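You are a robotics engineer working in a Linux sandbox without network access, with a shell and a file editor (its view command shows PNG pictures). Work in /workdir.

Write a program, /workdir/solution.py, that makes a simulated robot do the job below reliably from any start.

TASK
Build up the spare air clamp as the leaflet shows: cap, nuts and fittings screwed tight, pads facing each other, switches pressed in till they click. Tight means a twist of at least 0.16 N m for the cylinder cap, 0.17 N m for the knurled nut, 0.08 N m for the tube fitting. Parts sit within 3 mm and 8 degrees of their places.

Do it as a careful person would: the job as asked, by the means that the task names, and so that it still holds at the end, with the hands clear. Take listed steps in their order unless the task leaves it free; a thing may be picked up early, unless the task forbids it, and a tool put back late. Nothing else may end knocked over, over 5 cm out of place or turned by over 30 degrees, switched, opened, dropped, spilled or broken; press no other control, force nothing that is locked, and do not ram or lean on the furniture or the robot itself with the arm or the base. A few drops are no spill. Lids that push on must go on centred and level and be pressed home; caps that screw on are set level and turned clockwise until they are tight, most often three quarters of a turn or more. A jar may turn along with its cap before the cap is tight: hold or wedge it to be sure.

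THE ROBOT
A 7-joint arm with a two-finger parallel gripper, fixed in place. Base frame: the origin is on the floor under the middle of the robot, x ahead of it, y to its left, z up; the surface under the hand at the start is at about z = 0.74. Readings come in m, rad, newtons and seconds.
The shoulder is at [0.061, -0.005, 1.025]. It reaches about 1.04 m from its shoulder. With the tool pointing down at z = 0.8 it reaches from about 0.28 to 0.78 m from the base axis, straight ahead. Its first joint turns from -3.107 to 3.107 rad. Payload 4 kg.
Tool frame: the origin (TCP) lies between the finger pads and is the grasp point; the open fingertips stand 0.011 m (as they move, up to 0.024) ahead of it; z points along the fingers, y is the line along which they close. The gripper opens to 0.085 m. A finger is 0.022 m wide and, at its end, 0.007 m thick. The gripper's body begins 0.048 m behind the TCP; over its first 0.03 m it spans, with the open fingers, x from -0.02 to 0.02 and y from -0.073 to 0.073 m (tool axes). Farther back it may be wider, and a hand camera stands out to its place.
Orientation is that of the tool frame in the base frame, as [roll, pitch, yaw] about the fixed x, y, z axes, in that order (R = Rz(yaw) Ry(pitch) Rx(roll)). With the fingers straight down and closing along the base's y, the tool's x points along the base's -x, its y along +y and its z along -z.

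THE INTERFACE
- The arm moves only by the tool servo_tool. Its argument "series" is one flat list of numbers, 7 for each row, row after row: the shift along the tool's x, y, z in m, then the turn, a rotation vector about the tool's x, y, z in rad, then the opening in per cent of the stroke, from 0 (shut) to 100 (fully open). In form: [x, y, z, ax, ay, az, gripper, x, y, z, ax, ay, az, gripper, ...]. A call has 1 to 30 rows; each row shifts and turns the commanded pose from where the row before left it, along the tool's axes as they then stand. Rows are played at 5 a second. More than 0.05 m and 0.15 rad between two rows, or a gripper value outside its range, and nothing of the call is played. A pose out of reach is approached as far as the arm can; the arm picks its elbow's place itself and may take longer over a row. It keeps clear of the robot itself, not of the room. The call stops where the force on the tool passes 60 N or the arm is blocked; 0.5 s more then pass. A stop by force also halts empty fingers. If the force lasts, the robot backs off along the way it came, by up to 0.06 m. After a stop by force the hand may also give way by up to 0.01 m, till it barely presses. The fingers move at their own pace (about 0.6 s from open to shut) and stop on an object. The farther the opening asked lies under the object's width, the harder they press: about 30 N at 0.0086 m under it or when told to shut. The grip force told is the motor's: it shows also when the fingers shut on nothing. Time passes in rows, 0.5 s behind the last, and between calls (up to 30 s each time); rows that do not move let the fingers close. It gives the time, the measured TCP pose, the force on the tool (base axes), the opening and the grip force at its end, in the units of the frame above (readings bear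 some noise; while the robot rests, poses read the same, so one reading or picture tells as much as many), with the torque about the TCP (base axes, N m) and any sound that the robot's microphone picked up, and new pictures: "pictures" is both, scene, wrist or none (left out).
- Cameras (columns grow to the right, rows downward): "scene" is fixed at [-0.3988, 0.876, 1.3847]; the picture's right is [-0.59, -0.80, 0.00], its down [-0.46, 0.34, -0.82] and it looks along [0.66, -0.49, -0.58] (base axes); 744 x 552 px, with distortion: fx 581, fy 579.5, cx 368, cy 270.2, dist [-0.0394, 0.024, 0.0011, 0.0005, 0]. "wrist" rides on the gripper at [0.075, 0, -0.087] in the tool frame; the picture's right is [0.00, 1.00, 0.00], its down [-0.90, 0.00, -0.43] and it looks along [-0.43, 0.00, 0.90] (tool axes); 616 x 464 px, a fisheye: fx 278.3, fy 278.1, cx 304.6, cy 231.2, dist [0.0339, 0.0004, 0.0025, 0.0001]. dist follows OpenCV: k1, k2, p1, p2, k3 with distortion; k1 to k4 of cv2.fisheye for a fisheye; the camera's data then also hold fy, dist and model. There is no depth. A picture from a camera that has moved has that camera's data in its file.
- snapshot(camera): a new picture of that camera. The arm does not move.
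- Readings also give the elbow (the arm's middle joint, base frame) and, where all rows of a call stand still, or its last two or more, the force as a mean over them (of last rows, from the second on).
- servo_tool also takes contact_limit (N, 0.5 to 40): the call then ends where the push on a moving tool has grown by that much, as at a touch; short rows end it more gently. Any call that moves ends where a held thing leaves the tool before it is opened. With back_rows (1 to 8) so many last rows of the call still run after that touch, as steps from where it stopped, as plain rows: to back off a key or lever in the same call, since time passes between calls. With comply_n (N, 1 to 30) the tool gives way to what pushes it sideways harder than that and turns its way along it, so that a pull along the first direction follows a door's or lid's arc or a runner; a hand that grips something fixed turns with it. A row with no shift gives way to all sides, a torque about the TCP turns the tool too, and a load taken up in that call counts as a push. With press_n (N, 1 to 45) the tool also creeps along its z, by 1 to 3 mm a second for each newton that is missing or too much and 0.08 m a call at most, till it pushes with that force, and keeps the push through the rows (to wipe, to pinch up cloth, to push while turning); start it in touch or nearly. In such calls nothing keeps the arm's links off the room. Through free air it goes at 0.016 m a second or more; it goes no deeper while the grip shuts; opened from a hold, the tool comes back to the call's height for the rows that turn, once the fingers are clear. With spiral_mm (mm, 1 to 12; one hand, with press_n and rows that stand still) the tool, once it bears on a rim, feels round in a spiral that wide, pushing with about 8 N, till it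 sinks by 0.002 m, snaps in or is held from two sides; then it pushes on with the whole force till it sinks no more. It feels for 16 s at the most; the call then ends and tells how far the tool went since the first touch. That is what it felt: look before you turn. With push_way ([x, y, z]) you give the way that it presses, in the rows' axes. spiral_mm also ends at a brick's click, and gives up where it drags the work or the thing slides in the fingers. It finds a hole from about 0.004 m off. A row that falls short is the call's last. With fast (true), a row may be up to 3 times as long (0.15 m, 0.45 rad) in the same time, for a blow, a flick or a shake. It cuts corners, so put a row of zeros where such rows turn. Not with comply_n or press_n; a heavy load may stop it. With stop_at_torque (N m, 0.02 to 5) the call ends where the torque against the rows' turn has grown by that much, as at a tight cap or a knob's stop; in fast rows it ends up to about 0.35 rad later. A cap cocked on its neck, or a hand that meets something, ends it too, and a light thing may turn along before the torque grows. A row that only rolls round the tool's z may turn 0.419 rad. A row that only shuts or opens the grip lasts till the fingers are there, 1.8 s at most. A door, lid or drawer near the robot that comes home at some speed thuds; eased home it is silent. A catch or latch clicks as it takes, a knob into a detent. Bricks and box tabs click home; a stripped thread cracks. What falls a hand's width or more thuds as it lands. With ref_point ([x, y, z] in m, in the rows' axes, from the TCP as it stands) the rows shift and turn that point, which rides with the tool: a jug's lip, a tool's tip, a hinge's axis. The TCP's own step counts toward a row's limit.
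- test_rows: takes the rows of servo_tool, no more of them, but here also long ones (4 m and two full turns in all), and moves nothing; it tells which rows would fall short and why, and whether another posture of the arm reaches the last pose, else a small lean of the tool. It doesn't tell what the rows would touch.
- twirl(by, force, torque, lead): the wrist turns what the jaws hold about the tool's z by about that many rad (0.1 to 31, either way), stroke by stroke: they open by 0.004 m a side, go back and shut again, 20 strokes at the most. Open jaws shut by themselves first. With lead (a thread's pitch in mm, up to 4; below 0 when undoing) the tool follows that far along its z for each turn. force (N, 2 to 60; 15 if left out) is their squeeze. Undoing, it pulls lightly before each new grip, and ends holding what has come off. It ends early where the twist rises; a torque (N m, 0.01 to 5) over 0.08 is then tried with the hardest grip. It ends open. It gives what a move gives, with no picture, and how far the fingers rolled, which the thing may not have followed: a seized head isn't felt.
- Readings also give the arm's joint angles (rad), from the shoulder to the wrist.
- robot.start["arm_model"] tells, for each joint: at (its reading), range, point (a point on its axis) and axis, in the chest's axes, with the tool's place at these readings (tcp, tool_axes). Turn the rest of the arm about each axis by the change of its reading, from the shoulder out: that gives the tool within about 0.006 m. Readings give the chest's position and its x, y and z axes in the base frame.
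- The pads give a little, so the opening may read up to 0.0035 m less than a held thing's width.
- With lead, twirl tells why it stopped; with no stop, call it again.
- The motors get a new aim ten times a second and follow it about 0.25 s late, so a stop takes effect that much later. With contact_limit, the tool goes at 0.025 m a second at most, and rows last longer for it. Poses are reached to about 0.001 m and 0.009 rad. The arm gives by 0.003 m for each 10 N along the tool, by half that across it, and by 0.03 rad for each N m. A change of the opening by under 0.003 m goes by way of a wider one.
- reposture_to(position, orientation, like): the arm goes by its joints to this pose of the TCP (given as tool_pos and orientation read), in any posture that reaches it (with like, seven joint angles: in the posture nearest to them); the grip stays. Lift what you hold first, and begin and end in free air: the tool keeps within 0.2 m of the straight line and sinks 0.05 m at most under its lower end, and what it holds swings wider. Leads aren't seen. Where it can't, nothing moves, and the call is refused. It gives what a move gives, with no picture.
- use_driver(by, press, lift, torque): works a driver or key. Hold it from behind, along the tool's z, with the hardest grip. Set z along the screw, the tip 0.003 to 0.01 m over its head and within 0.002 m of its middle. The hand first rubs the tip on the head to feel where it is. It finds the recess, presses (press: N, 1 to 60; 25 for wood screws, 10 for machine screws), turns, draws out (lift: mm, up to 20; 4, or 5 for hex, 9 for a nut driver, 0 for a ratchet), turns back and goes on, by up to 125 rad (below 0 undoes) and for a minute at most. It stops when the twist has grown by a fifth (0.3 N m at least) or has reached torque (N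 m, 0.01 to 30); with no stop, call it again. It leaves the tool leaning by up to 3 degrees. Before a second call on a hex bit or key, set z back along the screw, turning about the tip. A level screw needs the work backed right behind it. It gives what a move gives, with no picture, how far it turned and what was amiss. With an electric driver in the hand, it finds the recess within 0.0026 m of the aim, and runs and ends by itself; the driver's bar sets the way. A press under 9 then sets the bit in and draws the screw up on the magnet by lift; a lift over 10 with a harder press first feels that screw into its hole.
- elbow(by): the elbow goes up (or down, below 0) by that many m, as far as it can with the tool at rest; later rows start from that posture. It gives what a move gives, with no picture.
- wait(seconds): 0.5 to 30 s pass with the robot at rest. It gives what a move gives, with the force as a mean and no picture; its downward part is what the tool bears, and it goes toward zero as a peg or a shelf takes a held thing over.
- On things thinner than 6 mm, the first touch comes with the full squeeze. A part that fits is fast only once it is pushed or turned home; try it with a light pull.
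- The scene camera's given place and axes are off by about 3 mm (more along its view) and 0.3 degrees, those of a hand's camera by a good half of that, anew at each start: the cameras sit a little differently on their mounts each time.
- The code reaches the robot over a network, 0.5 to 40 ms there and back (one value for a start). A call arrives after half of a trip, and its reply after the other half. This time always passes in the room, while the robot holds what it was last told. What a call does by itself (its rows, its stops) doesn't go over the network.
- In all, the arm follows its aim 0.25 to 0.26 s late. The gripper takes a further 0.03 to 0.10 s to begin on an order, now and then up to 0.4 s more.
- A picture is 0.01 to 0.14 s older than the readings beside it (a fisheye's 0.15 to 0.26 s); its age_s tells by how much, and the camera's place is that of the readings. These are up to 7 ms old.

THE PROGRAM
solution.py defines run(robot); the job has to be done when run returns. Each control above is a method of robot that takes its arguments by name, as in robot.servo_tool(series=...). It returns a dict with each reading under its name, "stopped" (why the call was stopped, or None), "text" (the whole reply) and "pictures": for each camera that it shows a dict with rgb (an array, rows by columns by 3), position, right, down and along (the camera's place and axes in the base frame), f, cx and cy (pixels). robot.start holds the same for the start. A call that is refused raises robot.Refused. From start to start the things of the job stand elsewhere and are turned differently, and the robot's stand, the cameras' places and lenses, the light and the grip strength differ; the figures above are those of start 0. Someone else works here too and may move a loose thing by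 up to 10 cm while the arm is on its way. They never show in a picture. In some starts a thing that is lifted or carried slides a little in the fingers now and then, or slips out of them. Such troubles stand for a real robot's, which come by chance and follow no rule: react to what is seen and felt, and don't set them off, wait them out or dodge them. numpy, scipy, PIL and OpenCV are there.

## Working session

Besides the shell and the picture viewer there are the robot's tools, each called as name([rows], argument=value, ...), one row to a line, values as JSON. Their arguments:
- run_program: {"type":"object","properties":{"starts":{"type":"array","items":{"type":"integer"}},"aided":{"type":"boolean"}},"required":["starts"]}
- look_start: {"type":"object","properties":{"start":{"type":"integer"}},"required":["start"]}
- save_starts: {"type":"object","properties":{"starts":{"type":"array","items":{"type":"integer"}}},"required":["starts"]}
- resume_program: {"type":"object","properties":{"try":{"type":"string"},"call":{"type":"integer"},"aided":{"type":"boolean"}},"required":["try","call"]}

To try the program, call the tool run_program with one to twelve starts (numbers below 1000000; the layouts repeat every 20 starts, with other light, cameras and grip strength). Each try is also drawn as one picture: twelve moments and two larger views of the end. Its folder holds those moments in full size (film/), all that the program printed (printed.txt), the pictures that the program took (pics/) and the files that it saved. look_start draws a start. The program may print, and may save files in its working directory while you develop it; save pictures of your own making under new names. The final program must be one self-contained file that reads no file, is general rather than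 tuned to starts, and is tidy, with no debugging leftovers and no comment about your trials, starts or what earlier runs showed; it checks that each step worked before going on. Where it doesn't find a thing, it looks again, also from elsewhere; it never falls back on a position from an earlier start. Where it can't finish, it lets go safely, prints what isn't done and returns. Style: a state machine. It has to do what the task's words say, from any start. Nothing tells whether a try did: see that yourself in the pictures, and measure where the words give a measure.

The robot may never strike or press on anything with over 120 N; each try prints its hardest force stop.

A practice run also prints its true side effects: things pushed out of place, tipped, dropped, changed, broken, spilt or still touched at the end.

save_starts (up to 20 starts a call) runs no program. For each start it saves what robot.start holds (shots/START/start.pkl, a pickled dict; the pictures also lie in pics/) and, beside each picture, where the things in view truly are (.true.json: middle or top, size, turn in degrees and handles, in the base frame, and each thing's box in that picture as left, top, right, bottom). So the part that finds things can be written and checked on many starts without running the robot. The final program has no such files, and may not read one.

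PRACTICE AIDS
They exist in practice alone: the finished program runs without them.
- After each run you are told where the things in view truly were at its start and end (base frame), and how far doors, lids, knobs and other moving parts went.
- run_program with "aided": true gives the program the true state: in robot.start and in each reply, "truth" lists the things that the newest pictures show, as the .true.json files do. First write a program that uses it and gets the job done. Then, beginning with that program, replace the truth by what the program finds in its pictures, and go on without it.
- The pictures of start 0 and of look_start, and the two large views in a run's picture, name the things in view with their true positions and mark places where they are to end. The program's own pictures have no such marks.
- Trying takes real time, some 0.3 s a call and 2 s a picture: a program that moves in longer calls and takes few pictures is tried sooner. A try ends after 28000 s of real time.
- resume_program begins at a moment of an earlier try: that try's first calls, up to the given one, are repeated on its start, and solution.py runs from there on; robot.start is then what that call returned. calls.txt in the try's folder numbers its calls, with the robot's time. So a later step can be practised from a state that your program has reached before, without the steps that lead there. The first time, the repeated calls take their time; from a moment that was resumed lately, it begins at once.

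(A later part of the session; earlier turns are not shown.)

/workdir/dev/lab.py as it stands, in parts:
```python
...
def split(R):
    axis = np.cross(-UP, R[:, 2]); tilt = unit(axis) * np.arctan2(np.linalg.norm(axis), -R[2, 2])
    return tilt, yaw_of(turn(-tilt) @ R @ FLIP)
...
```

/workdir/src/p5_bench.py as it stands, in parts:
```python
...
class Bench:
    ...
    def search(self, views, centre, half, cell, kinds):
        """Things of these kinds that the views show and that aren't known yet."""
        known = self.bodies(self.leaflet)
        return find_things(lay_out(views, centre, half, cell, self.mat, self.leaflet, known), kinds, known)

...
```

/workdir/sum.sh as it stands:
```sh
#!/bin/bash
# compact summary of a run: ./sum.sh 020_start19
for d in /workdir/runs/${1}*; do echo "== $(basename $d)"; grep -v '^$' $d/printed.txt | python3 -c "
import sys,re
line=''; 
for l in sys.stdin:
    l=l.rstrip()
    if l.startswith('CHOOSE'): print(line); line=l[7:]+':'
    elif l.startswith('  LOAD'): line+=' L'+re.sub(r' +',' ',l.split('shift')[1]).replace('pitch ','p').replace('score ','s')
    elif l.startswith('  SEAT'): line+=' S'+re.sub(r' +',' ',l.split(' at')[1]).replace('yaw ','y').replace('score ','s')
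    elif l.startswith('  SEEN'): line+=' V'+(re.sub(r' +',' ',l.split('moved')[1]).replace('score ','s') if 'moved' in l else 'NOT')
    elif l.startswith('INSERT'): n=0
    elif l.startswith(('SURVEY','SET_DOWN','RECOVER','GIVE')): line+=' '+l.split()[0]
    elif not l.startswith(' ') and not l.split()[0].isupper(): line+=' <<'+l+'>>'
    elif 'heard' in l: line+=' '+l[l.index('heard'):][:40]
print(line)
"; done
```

```bash
cd /workdir; ./sum.sh 020; ls v | head -30; ls dev
```

```text
== 020_start0
 SURVEY
piston t35: V[0.3 0.2 0. ] s0.72 L[-0.1 0. -0. ] p0.0 s0.66 S[ 0. -0. 27.3] y0.0 s0.62
spring t92: V[-0.7 -0. 0. ] s0.71 <<pick: the fingers missed the spring>> RECOVER
spring t112: V[-59.4 -55.6 0. ] s0.61 V[-1.1 -0.5 0. ] s0.76 L[ 0.4 -0. 0. ] p0.0 s0.58 S[ 0. 0. 40.] y0.0 s0.00
cylinder cap t150: V[-0.7 -0.1 0. ] s0.91 L[ 0.2 -0. 0. ] p-0.0 s0.88 S[-0. 0. 48.] y0.0 s0.81
jaw t229: V[0. 0.4 0. ] s0.71 L[-0.5 -0. 0. ] p-0.1 s0.69 S[-0.3 62.9 47.8] y-0.7 s0.77
jaw t266: V[-0.3 0.5 0. ] s0.60 SET_DOWN L[-0.3 0. -0. ] p-0.1 s0.19
jaw t305: V[-0.5 4. 0. ] s0.51 L[-0.3 -0. 0. ] p-0.0 s0.39 S[ 0.4 -61.9 47.9] y1.1 s0.75
knurled nut t351: V[-0.5 0.6 0. ] s0.77 L[-0.3 0. 0. ] p0.0 s0.64 S[-0. 78. 55.7] y0.0 s0.72
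knurled nut t537: V[-0. 0.7 0. ] s0.79 L[-0.5 0. -0. ] p0.0 s0.53 S[ 0. -78. 56.8] y0.0 s0.68
grip pad t707: V[ 0. -0.5 0. ] s0.86 L[-0.4 -0. 0. ] p-0.1 s0.61 S[ 0.1 34.8 70.8] y0.0 s0.80
grip pad t751: V[ 0.6 -0.1 0. ] s0.80 L[-0.5 -0. -0. ] p-0.0 s0.72 S[ 0.6 -34. 70. ] y0.0 s0.72
tube fitting t791: V[ 0.7 -0.3 0. ] s0.69 L[-0.2 -0. -0. ] p0.0 s0.85 S[-62.2 32. 23.7] y0.0 s0.70
tube fitting t887: V[ 0.1 -0.2 0. ] s0.73 L[-0.1 0. -0. ] p0.1 s0.80 S[-62.2 -32. 23.4] y0.0 s0.76
reed switch t978: V[-0.2 0.3 0. ] s0.71 L[-0.2 -0. -0. ] p-0.0 s0.31 heard: snap S[38.8 19. 27.1] y0.0 s0.65
reed switch t1011: V[-0.1 -0.2 0. ] s0.92 L[ 0.1 -0. 0. ] p-0.0 s0.39 heard: snap S[ 38.8 -19. 24.5] y0.0 s0.64
None t1044: <<The air clamp is built up.>>
== 020_start19
 SURVEY
piston t36: V[-0.4 -1.1 0. ] s0.63 L[-0.3 -0. -0. ] p-0.0 s0.63 S[-0. 0. 26.4] y0.0 s0.63
spring t102: V[-0. -0.2 0. ] s0.66 L[0.4 0. 0. ] p0.0 s0.48 S[-0. 0. 40.] y0.0 s0.00
cylinder cap t137: V[-0.1 0.6 0. ] s0.88 L[-0.7 0. 0. ] p-0.0 s0.86 S[ 0. -0. 47.2] y0.0 s0.83
jaw t214: V[ 0.1 -0.4 0. ] s0.66 <<pick: the fingers missed the jaw>> RECOVER
jaw t237: V[-1.9 58.8 0. ] s0.69 V[-0.3 0.2 0. ] s0.70 L[-0.4 0. -0. ] p0.0 s0.53 S[-0.1 62. 47.6] y0.6 s0.79
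jaw t276: V[ 0.5 -0.6 0. ] s0.61 L[ 0.1 -0. -0. ] p0.3 s0.55 S[ -0.6 -61.9 47.7] y-0.4 s0.62
knurled nut t310: V[0.3 0.9 0. ] s0.76 L[-0.2 0. 0. ] p0.0 s0.63 S[-0. 78. 54.7] y0.0 s0.93
knurled nut t482: V[-0.3 0.6 0. ] s0.75 L[ 0.2 -0. 0. ] p0.0 s0.68 S[ -0. -78. 55.4] y0.0 s0.71
grip pad t651: V[ 0.8 -0.3 0. ] s0.84 L[ 0. -0. 0.] p-0.1 s0.62 S[ 1.5 34.9 70.8] y0.0 s0.77
grip pad t694: V[-0.1 0.1 0. ] s0.89 L[-0.4 0. 0. ] p-0.1 s0.77 S[ 0.1 -34.2 69.2] y0.0 s0.89
tube fitting t730: V[-0. -0.7 0. ] s0.61 L[-0.1 -0. -0. ] p0.1 s0.79 S[-62.2 32. 22.7] y0.0 s0.64
tube fitting t819: V[-0.3 0.8 0. ] s0.64 L[-0.2 -0. -0. ] p0.1 s0.81 S[-62.2 -32. 23.1] y0.0 s0.66
reed switch t907: V[ 1.4 -0.6 0. ] s0.56 L[0. 0. 0.] p-0.0 s0.00 <<The reed switch does not slide in; looking again.>> L[-0. 0. 0.] p-0.0 s0.00 <<The reed switch does not slide in; looking again.>> L[ 0. -0. -0.] p-0.0 s0.00 <<The reed switch does not slide in; looking again.>> L[-0. 0. 0.] p-0.0 s0.00 <<The reed switch does not slide in; looking again.>> L[ 0. 0. -0.] p-0.0 s0.00 <<The reed switch does not slide in; looking again.>> L[-0. 0. -0.] p-0.0 s0.00 <<The reed switch does not slide in; looking again.>> L[-0. 0. -0.] p-0.0 s0.00 <<The reed switch does not slide in; looking again.>> L[-0. -0. 0.] p-0.0 s0.00 <<The reed switch does not slide in; looking again.>> L[ 0. -0. -0.] p-0.0 s0.00 <<The reed switch does not slide in; looking again.>> GIVE_UP <<Not done: reed switch 1, reed switch 2.>>
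== 020_start6
 SURVEY
piston t34: V[ 0. -0.5 0. ] s0.64 <<pick: the fingers missed the piston>> RECOVER
piston t82: V[-51.1 -64.3 0. ] s0.61 V[0.5 0.4 0. ] s0.69 <<align: the piston has left the fingers>> RECOVER SURVEY
piston t137: V[-0.4 -0.3 0. ] s0.63 <<pick: the piston has left the fingers>> RECOVER SURVEY
piston t220: V[-0.4 -0.1 0. ] s0.57 L[ 0.3 -0. -0. ] p0.0 s0.52 S[ 0. -0. 24.7] y0.0 s0.88
spring t284: V[0.1 0.4 0. ] s0.79 L[-0.9 0. -0. ] p0.0 s0.54 S[ 0. -0. 40.] y0.0 s0.00
cylinder cap t317: V[0.1 0.1 0. ] s0.91 L[-0.6 -0. 0. ] p0.2 s0.88 S[-0.1 0. 48. ] y0.0 s0.77
jaw t406: V[0.3 0.3 0. ] s0.64 L[-0.1 0. 0. ] p-0.1 s0.51 S[ 0.3 61.3 47.6] y-1.3 s0.76
jaw t448: V[ 0.1 -0.1 0. ] s0.64 L[-0.6 0. 0. ] p-0.1 s0.49 S[ 0.4 -62.6 48. ] y-0.3 s0.72
knurled nut t491: V[-0.6 -0. 0. ] s0.74 <<pick: the knurled nut has left the fingers>> RECOVER SURVEY
knurled nut t539: V[-0. 0.2 0. ] s0.75 L[0. 0. 0.] p0.0 s0.53 S[ 0. 78. 55.8] y0.0 s0.64
knurled nut t735: V[-0.2 -0.6 0. ] s0.74 L[-0.3 0. -0. ] p0.0 s0.52 S[ -0. -78. 55.3] y0.0 s0.75
grip pad t902: V[-0.2 -0. 0. ] s0.84 L[0.3 0. 0. ] p-0.0 s0.52 S[-0.1 33.8 69.6] y0.0 s0.68
grip pad t940: V[ 0.6 -0.1 0. ] s0.74 <<pick: the grip pad has left the fingers>> RECOVER SURVEY
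grip pad t991: V[-0.1 0.2 0. ] s0.79 L[-0.5 -0. 0. ] p0.0 s0.49 S[ 0.5 -34.6 70.7] y0.0 s0.82
tube fitting t1057: V[ 0.4 -0.2 0. ] s0.56 L[-0.1 -0. -0. ] p0.1 s0.75 S[-62.2 32. 22.4] y0.0 s0.63
tube fitting t1151: <<No tube fitting to take is known; looking again.>> SURVEY
tube fitting t1185: V[ 0.6 -0.6 0. ] s0.63 SET_DOWN L[-0.4 -0. -0. ] p0.0 s0.42
tube fitting t1246: V[ 0.8 -0.8 0. ] s0.62 L[-0.9 -0. -0. ] p0.1 s0.81 S[-62.2 -32. 23.4] y0.0 s0.68
reed switch t1332: V[-1. 2. 0.] s0.76 L[-0.7 0. -0. ] p0.0 s0.39 heard: snap S[38.8 19. 27. ] y0.0 s0.68
reed switch t1365: V[-0.3 -0.4 0. ] s0.80 L[-0.2 0. -0. ] p-0.0 s0.31 heard: snap S[ 38.8 -19. 27. ] y0.0 s0.70
None t1398: <<The air clamp is built up.>>
== 020_start9
 SURVEY
piston t35: V[ 0.1 -0.2 0. ] s0.66 L[-0.4 0. -0. ] p-0.0 s0.60 S[ 0. -0. 26.] y0.0 s0.60
spring t97: V[-1.2 -0.3 0. ] s0.71 L[ 0.1 0. -0. ] p-0.0 s0.36 S[ 0. 0. 40.] y0.0 s0.00
cylinder cap t131: V[-0.4 0. 0. ] s0.88 <<pick: the fingers missed the cylinder cap>> RECOVER
cylinder cap t150: V[ 26.3 -60.9 0. ] s0.93 V[ 0.4 -0.3 0. ] s0.92 L[-0.5 0. 0. ] p-0.0 s0.85 S[-0. 0. 47.6] y0.0 s0.83
jaw t234: V[ 0.2 -0.3 0. ] s0.64 L[-0.3 0. 0. ] p-0.1 s0.57 S[ 0.1 62. 48. ] y-0.4 s0.75
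jaw t270: V[-0.1 -0.4 0. ] s0.69 L[-0.5 -0. 0. ] p-0.2 s0.47 S[ -0.3 -62.9 48. ] y-0.2 s0.70
knurled nut t316: V[-0.5 0.7 0. ] s0.65 L[-0.4 0. -0. ] p0.0 s0.62 S[ 0. 78. 55.4] y0.0 s0.88
knurled nut t505: V[ 0.5 -0.2 0. ] s0.71 L[-0.3 -0. -0. ] p0.0 s0.59 S[ 0. -78. 55.9] y0.0 s0.73
grip pad t693: V[-0. -0.2 0. ] s0.76 L[-0.3 -0. -0. ] p0.0 s0.59 S[-0.3 34.6 70.2] y0.0 s0.83
grip pad t729: V[0.2 0.1 0. ] s0.85 L[-0.8 -0. -0. ] p-0.1 s0.51 S[ -1.3 -34.9 71.1] y0.0 s0.59
tube fitting t768: V[-0.4 -0.2 0. ] s0.64 L[-0.2 -0. -0. ] p0.0 s0.80 S[-62.2 32. 23.1] y0.0 s0.75
tube fitting t859: V[-0.1 -0.2 0. ] s0.73 L[-0.2 0. 0. ] p0.0 s0.69 S[-62.2 -32. 22.7] y0.0 s0.62
reed switch t952: V[ 0. -0.4 0. ] s0.75 L[-0.2 0. -0. ] p0.0 s0.19 heard: snap S[38.8 19. 24.1] y0.0 s0.81
reed switch t986: V[ 0.2 -0.1 0. ] s0.72 L[-0.3 -0. -0. ] p-0.0 s0.45 <<align: the reed switch sits badly in the fingers>> RECOVER SET_DOWN L[-0.5 -0. -0. ] p-0.0 s0.42
reed switch t1026: V[-0.2 -0. 0. ] s0.82 L[ 0.2 -0. 0. ] p0.0 s0.42 <<align: the reed switch sits badly in the fingers>> RECOVER SET_DOWN L[-0.2 0. 0. ] p-0.0 s0.58
reed switch t1064: V[-0.3 0.9 0. ] s0.83 L[-0.2 0. -0. ] p-0.0 s0.36 <<align: the reed switch sits badly in the fingers>> RECOVER SET_DOWN L[-0.4 0. -0. ] p-0.0 s0.46
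reed switch t1102: V[-0. -0.1 0. ] s0.86 L[0. 0. 0.] p-0.0 s0.35 <<align: the reed switch sits badly in the fingers>> RECOVER SET_DOWN L[-0.2 -0. 0. ] p-0.0 s0.43
reed switch t1140: V[-0.1 -0.5 0. ] s0.82 L[-0.3 0. -0. ] p0.0 s0.56 heard: snap S[ 38.8 -19. 25.1] y0.0 s0.84
None t1173: <<The air clamp is built up.>>
a.png
b.png
leaf0.png
leaf1.png
leaf2.png
scenes0.png
scenes1.png
scenes2.png
scenes3.png
a1.py
arm0.py
base.py
c1.py
calib.pkl
clamps.pkl
core.py
e1.py
e2.py
e3.py
e4.py
e5.py
e6.py
env.py
fix004.pkl
fix006.pkl
fix19.pkl
h.py
lab.py
leaflets.pkl
m2.py
m3.py
m4.py
m5.py
measure.py
prof.py
s1.py
s2.py
t1.py
t10.py
t11.py
t12.py
t13.py
t2.py
t3.py
t4.py
t5.py
t6.py
t7.py
t8.py
t9.py
util.py
```

View /workdir/start0/pics/000_scene.png

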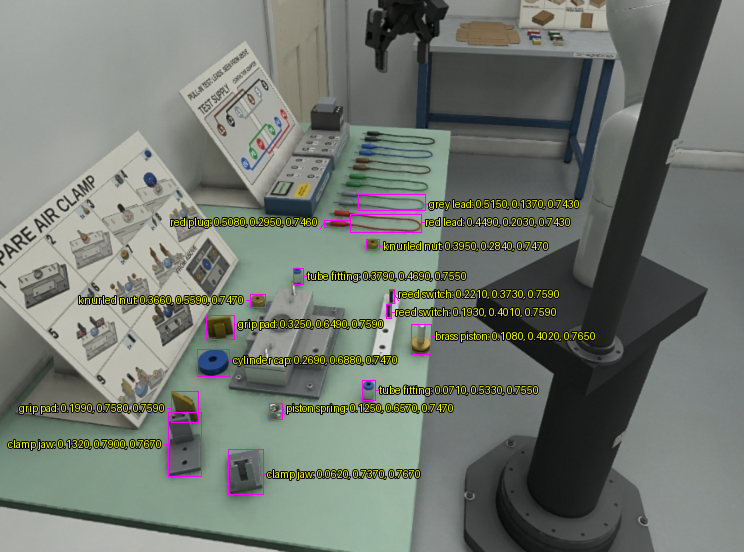

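```bash
cd /workdir && python3 - <<'E'
import re,glob
for f in sorted(glob.glob('runs/020_*/printed.txt')):
    print(f); st=None; rows={}; 
    L=[l for l in open(f) if l.strip()]
    cur=None; out=[]
    for l in L:
        if not l.startswith(' '):
            w=l.split()
            if w[0].isupper():
                cur=[w[0],' '.join(w[1:-1]),[]]; out.append(cur)
        elif ' Tz' in l and cur:
            m=re.search(r'n(\d+) p\[.*?Tz(\S+) o(\S+)/(\S+)',l); F=re.search(r'F\[(.*?)\]',l).group(1)
            cur[2].append((int(m.group(1)),float(m.group(2)),float(m.group(3)),float(m.group(4)),F))
    print('  open', [(k[:6],r[-1][2]) for s,k,r in out if s=='PICK' and r], 'force', max(x[3] for s,k,r in out for x in r))
    for s,k,r in out:
        if s=='SCREW': print('  ',k,[x[1] for x in r[-12:]], r[-1][4])
E
```

```text
runs/020_start0/printed.txt
  open [('piston', 12.2), ('spring', 0.1), ('spring', 18.1), ('cylind', 45.6), ('jaw', 26.1), ('jaw', 28.3), ('jaw', 26.6), ('knurle', 23.8), ('knurle', 23.8), ('grip p', 39.8), ('grip p', 40.1), ('tube f', 16.7), ('tube f', 16.8), ('reed s', 9.3), ('reed s', 9.0)] force 30.5
   cylinder cap [0.01, -0.03, 0.04, 0.03, 0.0, 0.04, 0.04, 0.05, 0.05, 0.08, 0.23, 0.23] -0.2, -4.0, 0.2
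   knurled nut [0.0, 0.03, 0.06, 0.1, 0.1, 0.2, 0.12, 0.06, 0.14, 0.26, 0.13, 0.29] -0.6, -3.1, 1.3
   knurled nut [0.02, 0.07, 0.09, 0.0, 0.05, 0.01, 0.04, 0.02, 0.27, 0.18, 0.21, 0.32] -0.4, -4.8, 8.7
   tube fitting [-0.04, 0.03, 0.0, -0.04, -0.02, 0.02, 0.02, 0.05, 0.11, 0.24, 0.06, 0.19] -4.1, 1.8, -1.0
   tube fitting [-0.03, 0.0, -0.01, 0.01, -0.03, 0.0, -0.01, 0.07, 0.1, 0.12, 0.21, 0.17] -3.3, 0.1, -0.3
runs/020_start19/printed.txt
  open [('piston', 12.2), ('spring', 17.6), ('cylind', 45.6), ('jaw', 0.2), ('jaw', 26.0), ('jaw', 26.1), ('knurle', 23.1), ('knurle', 23.6), ('grip p', 39.8), ('grip p', 40.1), ('tube f', 16.8), ('tube f', 16.8), ('reed s', 6.8)] force 38.6
   cylinder cap [0.01, -0.04, 0.01, 0.08, 0.01, 0.01, 0.01, 0.02, -0.05, 0.14, 0.21, 0.29] 5.0, 3.0, 0.1
   knurled nut [0.0, 0.02, 0.08, 0.05, 0.01, 0.01, 0.02, 0.06, 0.15, 0.2, 0.41, 0.39] 2.5, -0.7, 4.9
   knurled nut [-0.01, 0.13, 0.02, 0.07, -0.02, 0.03, 0.08, 0.01, 0.06, 0.15, 0.3, 0.24] 2.3, 2.4, 11.3
   tube fitting [-0.02, -0.03, 0.0, 0.01, 0.01, 0.03, 0.03, 0.07, 0.09, 0.08, 0.15, 0.28] -0.3, -0.6, 2.8
   tube fitting [0.0, 0.03, 0.01, 0.01, 0.0, -0.02, 0.04, -0.02, 0.05, 0.04, 0.14, 0.15] -1.6, 2.9, -0.6
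runs/020_start6/printed.txt
  open [('piston', 0.0), ('piston', 12.0), ('piston', 0.0), ('piston', 11.5), ('spring', 17.5), ('cylind', 45.1), ('jaw', 25.9), ('jaw', 26.1), ('knurle', 12.2), ('knurle', 23.1), ('knurle', 23.5), ('grip p', 40.0), ('grip p', 0.1), ('grip p', 39.8), ('tube f', 17.0), ('tube f', 16.6), ('tube f', 16.8), ('reed s', 9.2), ('reed s', 9.2)] force 38.6
   cylinder cap [0.02, 0.0, 0.03, 0.04, 0.03, 0.03, 0.05, 0.05, 0.03, 0.09, 0.21, 0.27] -8.1, 0.9, 0.0
   knurled nut [0.02, 0.1, 0.03, 0.08, 0.09, 0.11, 0.16, 0.16, 0.1, 0.14, 0.33, 0.27] -4.2, -5.2, 1.8
   knurled nut [0.0, 0.04, 0.03, 0.06, 0.02, 0.06, 0.07, 0.09, 0.22, 0.14, 0.17, 0.31] 1.6, -2.5, 6.6
   tube fitting [-0.01, 0.01, 0.01, 0.01, 0.01, -0.01, 0.02, 0.07, 0.11, 0.11, 0.13, 0.15] 1.6, 0.0, 2.7
   tube fitting [-0.01, 0.0, -0.02, -0.02, 0.04, 0.0, 0.01, 0.09, 0.14, 0.12, 0.11, 0.14] 0.6, -0.1, -2.4
runs/020_start9/printed.txt
  open [('piston', 11.8), ('spring', 17.6), ('cylind', 0.1), ('cylind', 45.5), ('jaw', 26.1), ('jaw', 26.0), ('knurle', 23.2), ('knurle', 23.9), ('grip p', 40.0), ('grip p', 39.7), ('tube f', 16.9), ('tube f', 16.9), ('reed s', 9.3), ('reed s', 9.3), ('reed s', 9.1), ('reed s', 9.1), ('reed s', 8.8), ('reed s', 9.6)] force 35.7
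   cylinder cap [0.03, 0.03, 0.01, 0.04, 0.04, 0.03, -0.02, 0.01, 0.08, 0.19, 0.31, 0.64] 2.6, 6.1, -0.5
   knurled nut [-0.05, 0.01, 0.02, 0.0, 0.0, -0.04, -0.01, 0.11, 0.1, 0.24, 0.16, 0.27] 2.0, 9.0, 0.0
   knurled nut [0.03, 0.09, 0.04, 0.03, 0.0, 0.01, 0.0, 0.01, 0.08, 0.15, 0.33, 0.28] 0.2, 4.2, 6.0
   tube fitting [0.0, -0.01, -0.05, 0.0, -0.02, 0.01, 0.01, 0.05, 0.07, 0.11, 0.26, 0.2] 2.8, 1.9, 0.0
   tube fitting [-0.03, 0.01, 0.01, -0.03, 0.02, 0.03, -0.05, -0.01, 0.03, 0.03, 0.16, 0.2] 1.9, 0.8, 1.1
```

```bash
cd /workdir && grep -v '^$' runs/020_start6/printed.txt | grep -n -B8 -A3 'has left' | cut -c1-260
```

```text
46-    t94 n5 p[-184.4   99.2   88. ] e[-0.4 -0.4  0.2] F[0.8, 0.4, -1.1] Tz-0.02 o28.0/0.1 
47-    t96 n5 p[-183.6   99.    68.3] e[ 0.1 -0.3  0.6] F[0.2, 0.7, -0.3] Tz-0.03 o28.0/0.0 
48-    t97 n4 p[-184.3   99.3   61.8] e[-0.4 -0.6  1.5] F[1.0, 0.4, -0.1] Tz0.01 o28.0/0.0 
49-    t98 n3 p[-182.5   99.3   57.7] e[0.7 0.5 1.1] F[-0.3, 0.1, 0.1] Tz-0.01 o28.0/0.1 
50-    t99 n1 p[-182.5   99.3   57.7] e[0.7 0.5 1.1] F[0.8, -0.2, -0.2] Tz-0.04 o12.0/37.6 
51-    t101 n7 p[-182.7   99.3  132.2] foot[-184.    99.4   74.5] e[0.5 0.4 0.6] F[0.5, 0.1, 0.2] Tz0.01 o12.0/37.8 
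52-ALIGN piston t101
53-    t104 n10 p[  4.5  -2.1 130.9] foot[ 2.8 -2.1 73.2] e[ 3.6  0.8 -0.8] F[-0.4, -0.7, -0.2] Tz0.0 o0.4/30.6 stopped in row 10: the held thing left the tool; the commanded pose is now the measured one
54:align: the piston has left the fingers
55-RECOVER piston t104
56-    t106 n1 p[  4.5  -2.  131.2] e[ 3.5  0.9 -0.5] F[0.2, 0.4, 0.4] Tz-0.01 o7.8/0.0 
57-    t107 n4 p[  5.2  -1.5 150.2] e[3.7 1.7 0.2] F[0.5, -0.1, 0.2] Tz0.0 o7.8/0.2 
--
82-PICK piston t172
83-    t174 n5 p[-99.5  45.5 133.1] e[1.2 1.1 0.3] F[0.0, -0.1, 0.1] Tz0.01 o28.4/0.0 
84-    t176 n5 p[-97.8  46.3  88.5] e[1.8 2.9 0.7] F[-0.8, 0.1, -0.9] Tz0.01 o28.4/0.0 
85-    t178 n5 p[-100.3   46.5   67.7] e[1.2 3.4 0.4] F[0.4, -1.1, 0.9] Tz-0.05 o28.4/0.1 
86-    t179 n4 p[-101.4   45.2   61.5] e[1.3 2.6 1.1] F[0.7, -0.2, 0.3] Tz0.0 o28.4/0.0 
87-    t180 n3 p[-101.9   46.    56.7] e[ 0.5  2.5 -0.2] F[-0.4, -0.2, -0.1] Tz-0.06 o28.4/0.1 
88-    t181 n1 p[-101.7   46.1   57.9] e[0.5 2.7 1. ] F[-0.1, -0.9, 0.4] Tz-0.03 o12.1/37.4 
89-    t184 n7 p[-101.6   45.1  133.4] foot[-101.    45.    75.5] e[1.3 2.1 1.5] F[0.0, 0.2, -0.7] Tz0.0 o0.0/28.1 stopped in row 7: the held thing left the tool; the commanded pose is now the measured one
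90:pick: the piston has left the fingers
91-RECOVER piston t184
92-    t186 n1 p[-101.6   45.1  133.3] e[1.3 2.1 1.4] F[-1.1, 0.5, 1.0] Tz0.01 o8.1/0.1 
93-    t187 n4 p[-102.1   44.2  151.6] e[1.6 1.1 1.6] F[0.2, 0.5, -0.7] Tz0.02 o8.1/0.0 
--
294-PICK knurled nut t497
295-    t499 n5 p[100.6 -76.5 102.5] e[ 0.9 -1.2 -0.2] F[-0.7, 0.9, -0.6] Tz0.0 o39.7/0.1 
296-    t501 n5 p[100.3 -76.5  56.4] e[ 0.7 -1.4 -1.3] F[-1.2, 0.9, 1.1] Tz0.0 o39.7/0.0 
297-    t502 n4 p[100.6 -76.   38. ] e[ 0.9 -1.8 -0.6] F[0.1, 0.5, 0.5] Tz0.0 o39.7/0.1 
298-    t504 n4 p[ 99.9 -74.7  30.7] e[-0.2 -1.9 -0.7] F[0.4, 0.9, -0.6] Tz0.02 o39.7/0.0 
299-    t505 n3 p[101.1 -74.9  28.2] e[ 0.2 -1.5 -0.3] F[0.5, 0.1, -0.3] Tz-0.01 o39.7/0.0 
300-    t506 n1 p[101.  -75.   28.1] e[ 0.2 -1.6 -0.4] F[-0.3, 0.9, 0.5] Tz-0.02 o23.0/37.6 
301-    t508 n7 p[102.2 -75.3 106.3] foot[102.  -75.2  78.2] e[ 1.2 -1.   2.8] F[-0.5, -0.1, -0.4] Tz-0.01 o12.2/3.7 
302:pick: the knurled nut has left the fingers
303-RECOVER knurled nut t508
304-    t510 n1 p[102.3 -75.1 106. ] e[ 1.2 -0.8  2.5] F[0.3, 0.5, 0.3] Tz0.02 o8.1/0.0 
305-    t511 n5 p[100.7 -75.1 150.6] e[ 0.1 -1.9  0.6] F[0.0, 0.6, -0.6] Tz0.02 o8.1/0.1 
--
521-PICK grip pad t944
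522-    t947 n5 p[ 61.9 122.7 110.5] e[ 3.2  3.2 -7.4] F[-0.3, 0.0, 0.5] Tz0.02 o47.3/0.0 
523-    t949 n5 p[ 61.8 124.4  62.6] e[  1.9   4.4 -10.3] F[-0.2, 0.1, 0.1] Tz0.01 o47.3/0.1 
524-    t950 n3 p[ 59.  121.9  49.9] e[  3.    3.6 -10.2] F[-0.1, 0.0, 0.0] Tz-0.01 o47.3/0.2 
525-    t952 n3 p[ 58.1 123.6  45.2] e[  2.3   4.6 -10.1] F[0.8, 0.6, 1.0] Tz-0.02 o47.3/0.0 
526-    t952 n2 p[ 57.4 123.   43.3] e[ 2.2  4.6 -9.5] F[-0.7, -0.3, -0.5] Tz-0.01 o47.3/0.0 
527-    t954 n1 p[ 57.6 123.1  42.9] e[ 2.2  4.8 -9.9] F[-0.2, -0.3, -0.3] Tz0.0 o40.2/38.1 
528-    t956 n7 p[ 57.2 122.1 118.4] foot[ 58.7 116.5  75.5] e[0. 0. 0.] F[0.7, -0.6, 0.8] Tz0.04 o0.1/30.0 stopped in row 7: the held thing left the tool; the commanded pose is now the measured one
529:pick: the grip pad has left the fingers
530-RECOVER grip pad t956
531-    t958 n1 p[ 57.2 122.1 118.5] e[0.  0.  0.1] F[0.0, -0.1, -0.9] Tz0.0 o8.1/0.0 
532-    t960 n5 p[ 57.2 122.9 149.9] e[-0.6  0.6 -0.1] F[-0.6, 0.7, 0.0] Tz0.02 o8.1/0.1 
```

```bash
cd /workdir && grep -v '^$' runs/020_start6/printed.txt | sed -n '490,522p' | cut -c1-300; echo; grep -h 'stopped\|reach\|short' runs/020_*/printed.txt | sed 's/.*o[0-9.]*\/[-0-9.]* //' | sed 's/row [0-9]*/row N/; s/[0-9.]\+ \(m\|N\|rad\)/X \1/g' | sort | uniq -c | sort -rn | head -20
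```

```text
PICK grip pad t910
    t912 n5 p[  62.5 -234.4  109.3] e[-1.7 -2.9 -8.2] F[-0.7, 0.4, 1.1] Tz0.01 o55.7/0.0 
    t914 n5 p[  61.1 -235.1   62.3] e[ -2.2  -4.4 -10.2] F[0.2, -0.3, 1.0] Tz-0.02 o55.7/0.1 
    t915 n3 p[  65.2 -232.3   50.5] e[-2.9 -2.5 -9.1] F[-0.3, -0.7, -0.5] Tz0.02 o55.7/0.1 
    t916 n3 p[  65.  -233.    44.2] e[-3.5 -2.8 -9.8] F[0.5, -0.1, -0.1] Tz0.0 o55.7/0.0 
    t917 n2 p[  64.7 -233.    42.9] e[-4.4 -3.  -9. ] F[-0.5, -0.2, 0.1] Tz0.07 o55.7/0.1 
    t918 n1 p[  64.8 -232.9   42.9] e[-4.4 -2.9 -9. ] F[-0.5, 0.4, -0.4] Tz-0.01 o40.0/37.7 
    t920 n7 p[  66.6 -233.4  118.9] foot[  68.3 -230.3   76. ] e[-2.7 -2.  -8. ] F[0.2, 0.0, -0.2] Tz0.02 o40.0/37.5 
ALIGN grip pad t920
    t924 n13 p[  2.6  30.2 154.3] foot[  2.4  33.7 111.4] e[ 2.2  2.  -8.6] F[-0.1, -0.5, 0.2] Tz0.02 o40.0/36.8 
    snap 55
  LOAD grip pad shift[0.3 0.  0. ] pitch -0.0 score 0.52
INSERT grip pad t925
    t926 n1 p[  3.   29.8 149. ] foot[  2.7  33.5 106.1] e[ 2.3  2.  -7.9] F[0.2, 0.4, 0.2] Tz0.01 o40.0/37.3 
    t927 n2 p[  0.6  30.4 148.6] foot[  0.3  34.1 105.7] e[ 1.8  2.  -8.8] F[0.3, 0.1, 0.5] Tz-0.01 o40.0/37.8 
    t927 n1 p[  0.   31.3 147.3] foot[ -0.3  35.1 104.4] e[ 0.7  2.7 -9.4] F[0.2, 0.2, 0.2] Tz0.01 o40.0/37.6 
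    t928 n2 p[  1.1  29.9 146.1] foot[  0.7  33.6 103.2] e[ 1.8  2.9 -9.7] F[-0.6, -0.1, -0.2] Tz-0.02 o40.0/37.3 
    t935 n30 p[  0.7  30.4 112.9] foot[ 0.5 34.1 70. ] e[ 1.1  3.  -7.2] F[-1.7, -1.1, 7.2] Tz0.0 o40.0/38.0 
RELEASE grip pad t935
    t936 n1 p[  0.7  30.4 112.9] foot[ 0.5 34.1 70. ] e[ 1.1  3.  -7.2] F[-1.5, -0.8, 6.7] Tz-0.03 o40.0/37.7 
    t937 n1 p[  0.6  30.5 112.8] foot[ 0.4 34.1 69.9] e[ 1.   3.  -7.3] F[0.5, -0.3, -0.3] Tz-0.04 o47.7/0.1 
    t939 n7 p[  0.8  30.7 186.9] e[ 1.   3.3 -8.2] F[0.5, -0.6, -0.4] Tz0.0 o47.7/0.0 
CHECK grip pad t939
    snap 56
  SEAT grip pad at[-0.1 33.8 69.6] yaw 0.0 score 0.68
CHOOSE grip pad t940
APPROACH grip pad t940
    t943 n8 p[ 61.4 123.4 110.6] e[ 3.   3.3 -7.3] F[-0.5, 0.3, 0.5] Tz0.0 o55.6/0.1 
    snap 57
  SEEN grip pad moved[ 0.6 -0.1  0. ] score 0.74
  GRASP[ 57.4 122.7  42.9] lean 8 open 48 cost 1.6 goal None
PICK grip pad t944
    t947 n5 p[ 61.9 122.7 110.5] e[ 3.2  3.2 -7.4] F[-0.3, 0.0, 0.5] Tz0.02 o47.3/0.0 

     95 stopped in row N: TOUCH
      3 stopped in row N: the held thing left the tool; the commanded pose is now the measured one
```

```bash
cd /workdir && grep -v '^$' runs/020_start6/printed.txt | sed -n '300,490p' | cut -c1-200 | awk 'NR%3==0 || /^[A-Z]/ || /TOUCH/' | sed 's/foot\[[^]]*\]//' | cut -c1-150
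```

```text
pick: the knurled nut has left the fingers
RECOVER knurled nut t508
    t511 n5 p[100.7 -75.1 150.6] e[ 0.1 -1.9  0.6] F[0.0, 0.6, -0.6] Tz0.02 o8.1/0.1 
SURVEY knurled nut t511
    snap 42
    t522 n11 p[-11.2 240.7 293. ] e[ 2.2  3.1 -0. ] F[0.8, -0.2, 0.4] Tz0.0 o85.3/0.1 
    snap 45
    t538 n15 p[-21.3   2.1 132.5] e[ 1.1  4.2 -0.5] F[-0.4, -0.4, 0.3] Tz0.03 o85.3/0.1 
CHOOSE knurled nut t539
APPROACH knurled nut t539
    snap 48
PICK knurled nut t567
    t573 n4 p[100.7 -80.6  38.9] e[ 0.  -0.6 -0.3] F[0.4, -0.4, -0.1] Tz0.03 o39.5/0.1 
    t576 n1 p[100.5 -80.6  28.4] e[ 0.5 -0.6 -0.7] F[0.7, -0.1, 0.1] Tz0.0 o23.1/38.2 
ALIGN knurled nut t578
    t582 n15 p[  3.9  76.7 114.5]  e[ 3.5  2.  -1.9] F[-0.2, -0.3, -0.4] Tz-0.01 o23.1/37.9 
INSERT knurled nut t583
    t586 n3 p[  0.   78.  103.4]  e[1.8 3.5 0.6] F[-0.1, 0.4, 0.1] Tz0.02 o23.1/37.7 
    t590 n10 p[ 0.1 77.7 90.7]  e[ 1.9  3.3 -0. ] F[0.2, 1.4, 0.9] Tz0.02 o23.1/37.5 stopped in row 10: TOUCH
SCREW knurled nut t590
    t599 n8 p[-0.3 77.2 90.5]  e[ 0.3 -0.8  1.2] F[-5.6, -8.9, 4.8] Tz0.0 o23.1/38.1 
    t610 n8 p[-0.1 77.5 88.2]  e[ 0.3 -0.4 -0.6] F[-4.4, -5.4, 0.0] Tz0.02 o23.1/37.5 
    t621 n8 p[-0.2 77.2 88.2]  e[ 0.4 -0.7 -0.1] F[-4.2, -6.4, 3.1] Tz0.02 o23.1/37.1 
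    t631 n8 p[-0.8 76.7 86.8]  e[ 0.3 -1.5 -1. ] F[-2.7, -5.9, 1.5] Tz0.03 o23.1/37.8 
    t642 n8 p[-0.6 76.6 86. ]  e[ 0.6 -1.4 -1.3] F[-4.6, -8.5, 4.0] Tz-0.01 o23.1/37.9 
    t652 n8 p[-0.7 76.3 85.1]  e[ 0.7 -1.7 -1.7] F[-4.2, -9.1, 2.0] Tz0.01 o23.1/37.9 
    t663 n8 p[-0.1 77.5 83.6]  e[ 0.3 -0.5 -2.7] F[-2.4, -5.1, 1.0] Tz0.03 o23.1/37.9 
    t673 n8 p[-0.6 76.6 82.7]  e[ 0.6 -1.4 -3.1] F[-3.5, -9.0, 2.0] Tz-0.02 o23.1/37.7 
    t684 n8 p[-0.1 77.2 83.1]  e[ 0.5 -0.6 -2.2] F[-4.6, -5.3, 1.6] Tz-0.03 o23.1/37.7 
    t695 n8 p[-0.4 77.2 82.4]  e[ 0.3 -0.9 -2.4] F[-3.6, -5.6, 2.7] Tz0.02 o23.1/38.3 
    t705 n8 p[-0.3 77.3 81.4]  e[ 0.3 -0.7 -2.9] F[-3.9, -7.4, 4.4] Tz0.02 o23.1/37.9 
    t716 n6 p[ 0.3 77.  80.2]  e[ 0.9 -0.5 -3.7] F[-4.4, -5.6, 3.8] Tz0.02 o23.1/37.8 
    t718 n1 p[-0.2 77.1 80.2]  e[ 0.5 -0.8 -3.6] F[-4.0, -7.2, 3.9] Tz0.1 o23.1/37.7 
    t723 n1 p[ 0.2 77.1 80.1]  e[ 0.8 -0.5 -3.6] F[-4.0, -6.8, 4.4] Tz0.09 o23.5/37.7 
    t725 n1 p[-0.1 77.1 80.2]  e[ 0.6 -0.7 -3.5] F[-3.3, -6.4, 3.1] Tz0.16 o23.5/37.9 
    t730 n1 p[ 0.2 76.9 80.1]  e[ 0.9 -0.7 -3.6] F[-2.5, -7.0, 2.2] Tz0.33 o23.2/37.6 
RELEASE knurled nut t730
    t731 n1 p[ 0.1 77.5 80. ]  e[ 0.4 -0.3 -3.7] F[-2.9, -5.1, 1.8] Tz0.2 o23.6/38.2 
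CHECK knurled nut t734
CHOOSE knurled nut t735
APPROACH knurled nut t735
    snap 51
PICK knurled nut t741
    t746 n4 p[-151.5 -250.    37.3] e[-6.4  1.1 -3. ] F[0.4, 0.7, 0.6] Tz0.01 o39.0/0.0 
    t750 n1 p[-150. -252.   27.] e[-5.8  0.6 -3.6] F[0.4, 0.6, 0.7] Tz-0.03 o23.5/38.1 
ALIGN knurled nut t752
    t754 n11 p[ -0.4 -78.3 110.4]  e[-0.1 -0.4 -4.6] F[0.1, -0.2, 0.2] Tz0.0 o23.5/38.6 
INSERT knurled nut t756
    t758 n3 p[ -0.1 -78.1 101.7]  e[-0.5  1.  -3.1] F[0.2, -0.3, -0.1] Tz0.0 o23.5/37.5 
SCREW knurled nut t762
    t771 n8 p[  0.8 -76.8  87.6]  e[-0.3  1.5 -1.7] F[-0.9, -0.2, 5.2] Tz-0.02 o23.8/37.8 
    t780 n8 p[  0.5 -77.   85.7]  e[-0.3  1.1 -3.2] F[1.1, -0.5, -0.4] Tz0.01 o23.3/37.9 
    t790 n8 p[  1.2 -76.4  84.2]  e[-0.3  2.  -4.2] F[2.1, 1.2, 1.2] Tz0.04 o24.1/37.8 
    t799 n8 p[  0.5 -77.5  84.1]  e[ 0.   0.8 -3.9] F[0.5, -0.1, 1.0] Tz-0.02 o23.2/37.9 
    t808 n8 p[  0.3 -77.8  82.4]  e[ 0.1  0.4 -5.1] F[2.6, -1.1, -0.5] Tz-0.01 o23.8/38.1 
    t818 n8 p[  0.2 -77.5  82. ]  e[-0.2  0.5 -5. ] F[3.0, -0.8, 2.1] Tz-0.01 o23.5/37.7 
    t827 n8 p[  0.1 -77.8  80. ]  e[-0.1  0.3 -6.6] F[0.8, -0.5, 0.5] Tz0.0 o23.7/38.3 
    t836 n8 p[  0.3 -77.3  80. ]  e[-0.3  0.8 -6.1] F[1.9, -0.3, 1.3] Tz0.02 o22.9/37.6 
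    t846 n8 p[ -0.2 -78.2  80.3]  e[ 0.  -0.2 -5.4] F[0.9, -2.6, 1.9] Tz0.01 o23.6/37.8 
    t855 n8 p[  0.5 -76.8  80. ]  e[-0.5  1.2 -5.2] F[-1.4, -1.0, 5.5] Tz0.05 o23.3/37.5 
    t865 n8 p[  0.3 -77.3  79.9]  e[-0.3  0.7 -4.9] F[-0.1, -1.6, 6.2] Tz-0.01 o23.9/38.0 
    t875 n8 p[  0.5 -77.4  79.9]  e[-0.1  0.8 -4.4] F[-2.6, -3.0, 7.6] Tz0.05 o23.2/37.6 
    t884 n7 p[  0.  -78.4  79.9]  e[ 0.3 -0.2 -4. ] F[-2.2, -1.8, 8.3] Tz0.03 o24.2/37.9 
    t888 n6 p[ -0.2 -77.2  80.1]  e[-0.7  0.5 -3.7] F[-2.5, -2.3, 9.5] Tz0.03 o23.2/37.3 
    t890 n1 p[  0.2 -77.3  80.1]  e[-0.4  0.7 -3.6] F[-1.7, -1.2, 8.2] Tz0.06 o23.2/37.7 
    t895 n1 p[ -0.  -77.6  80.1]  e[-0.3  0.3 -3.6] F[1.2, -2.2, 5.7] Tz0.22 o24.3/37.2 
    t897 n1 p[  0.3 -77.6  80.1]  e[-0.1  0.5 -3.6] F[1.6, -2.5, 6.6] Tz0.31 o23.3/38.0 
RELEASE knurled nut t897
    t899 n1 p[  0.2 -77.5  79.9]  e[-0.2  0.5 -3.8] F[0.5, -0.1, 0.0] Tz0.01 o31.3/0.1 
CHECK knurled nut t901
    snap 53
CHOOSE grip pad t902
APPROACH grip pad t902
  SEEN grip pad moved[-0.2 -0.   0. ] score 0.84
PICK grip pad t910
```

```bash
cd /workdir && ls runs/020_start6 | grep -v snap; sed -n '300,304p' runs/020_start6/calls.txt | cut -c1-700; for s in 0 9 19; do echo $s; grep -v '^$' runs/020_start$s/printed.txt | grep -A1 '^APPROACH' | grep -o 'e\[[^]]*\]' | tr '\n' ' '; done
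```

```text
calls.txt
film
film.png
pics
printed.txt
solution.py
300 613.3 s servo_tool
301 616.8 s servo_tool
302 620.7 s servo_tool
303 624.2 s servo_tool
304 627.6 s servo_tool
0
e[ 1.7  0.6 -0.8] e[1.5 1.5 0.5] e[-1.7  3.3 -2.6] e[ 1.4 -0.2 -1.8] e[ 1.4  0.3 -1.2] e[-0.4 -0.1 -3. ] e[ 0.6  1.7 -0.4] e[ 0.4 -0.5  1.5] e[-0.4  0.2  1.3] e[ 1.9 -1.6 -5.2] e[ 2.9  0.4 -8.7] e[ 1.7  0.7 -0.8] e[ 1.5 -0.4 -1.6] e[ 2.   0.5 -3.1] e[ 0.2  1.9 -4. ] e[ 0.3 -1.3 -2.8] 9
e[ 1.7 -0.6  0.7] e[-0.6 -2.5  0.7] e[-1.  -2.6 -0.8] e[-0.3 -4.1 -2.7] e[-0.5 -3.9 -2.2] e[-3.3 -2.1 -0.2] e[-1.1 -1.1  0.4] e[-2.8 -2.6  1.7] e[-2.  -3.8 -3.2] e[-2.8 -3.5 -9.7] e[ 0.5 -2.4 -8.5] e[ 0.4 -2.3 -8.5] e[ 0.8  3.9 -0.5] e[ 1.5  0.2 -0.4] e[-2.6 -2.8  0.1] e[-0.4  1.  -0.1] e[-0.1  0.3 -0.1] e[ 0.2 -1.2  1.3] e[-0.1  0.7 -0.9] 19
e[-1.3  2.2  0.8] e[-2.1  0.2 -1.1] e[-0.2 -1.7 -1.8] e[-1.1  0.8  0. ] e[-1.8 -0.2  0.1] e[-1.9  0.8 -0.4] e[-1.   0.7 -0.7] e[-2.5 -1.3 -0.4] e[-1.6 -0.6 -5.1] e[-3.4 -0.1 -9.8] e[ -2.9   0.5 -11. ] e[ -1.5  -0.  -13. ] e[-0.1  1.4 -1.8] e[-0.8  0.1 -2.9] 
```

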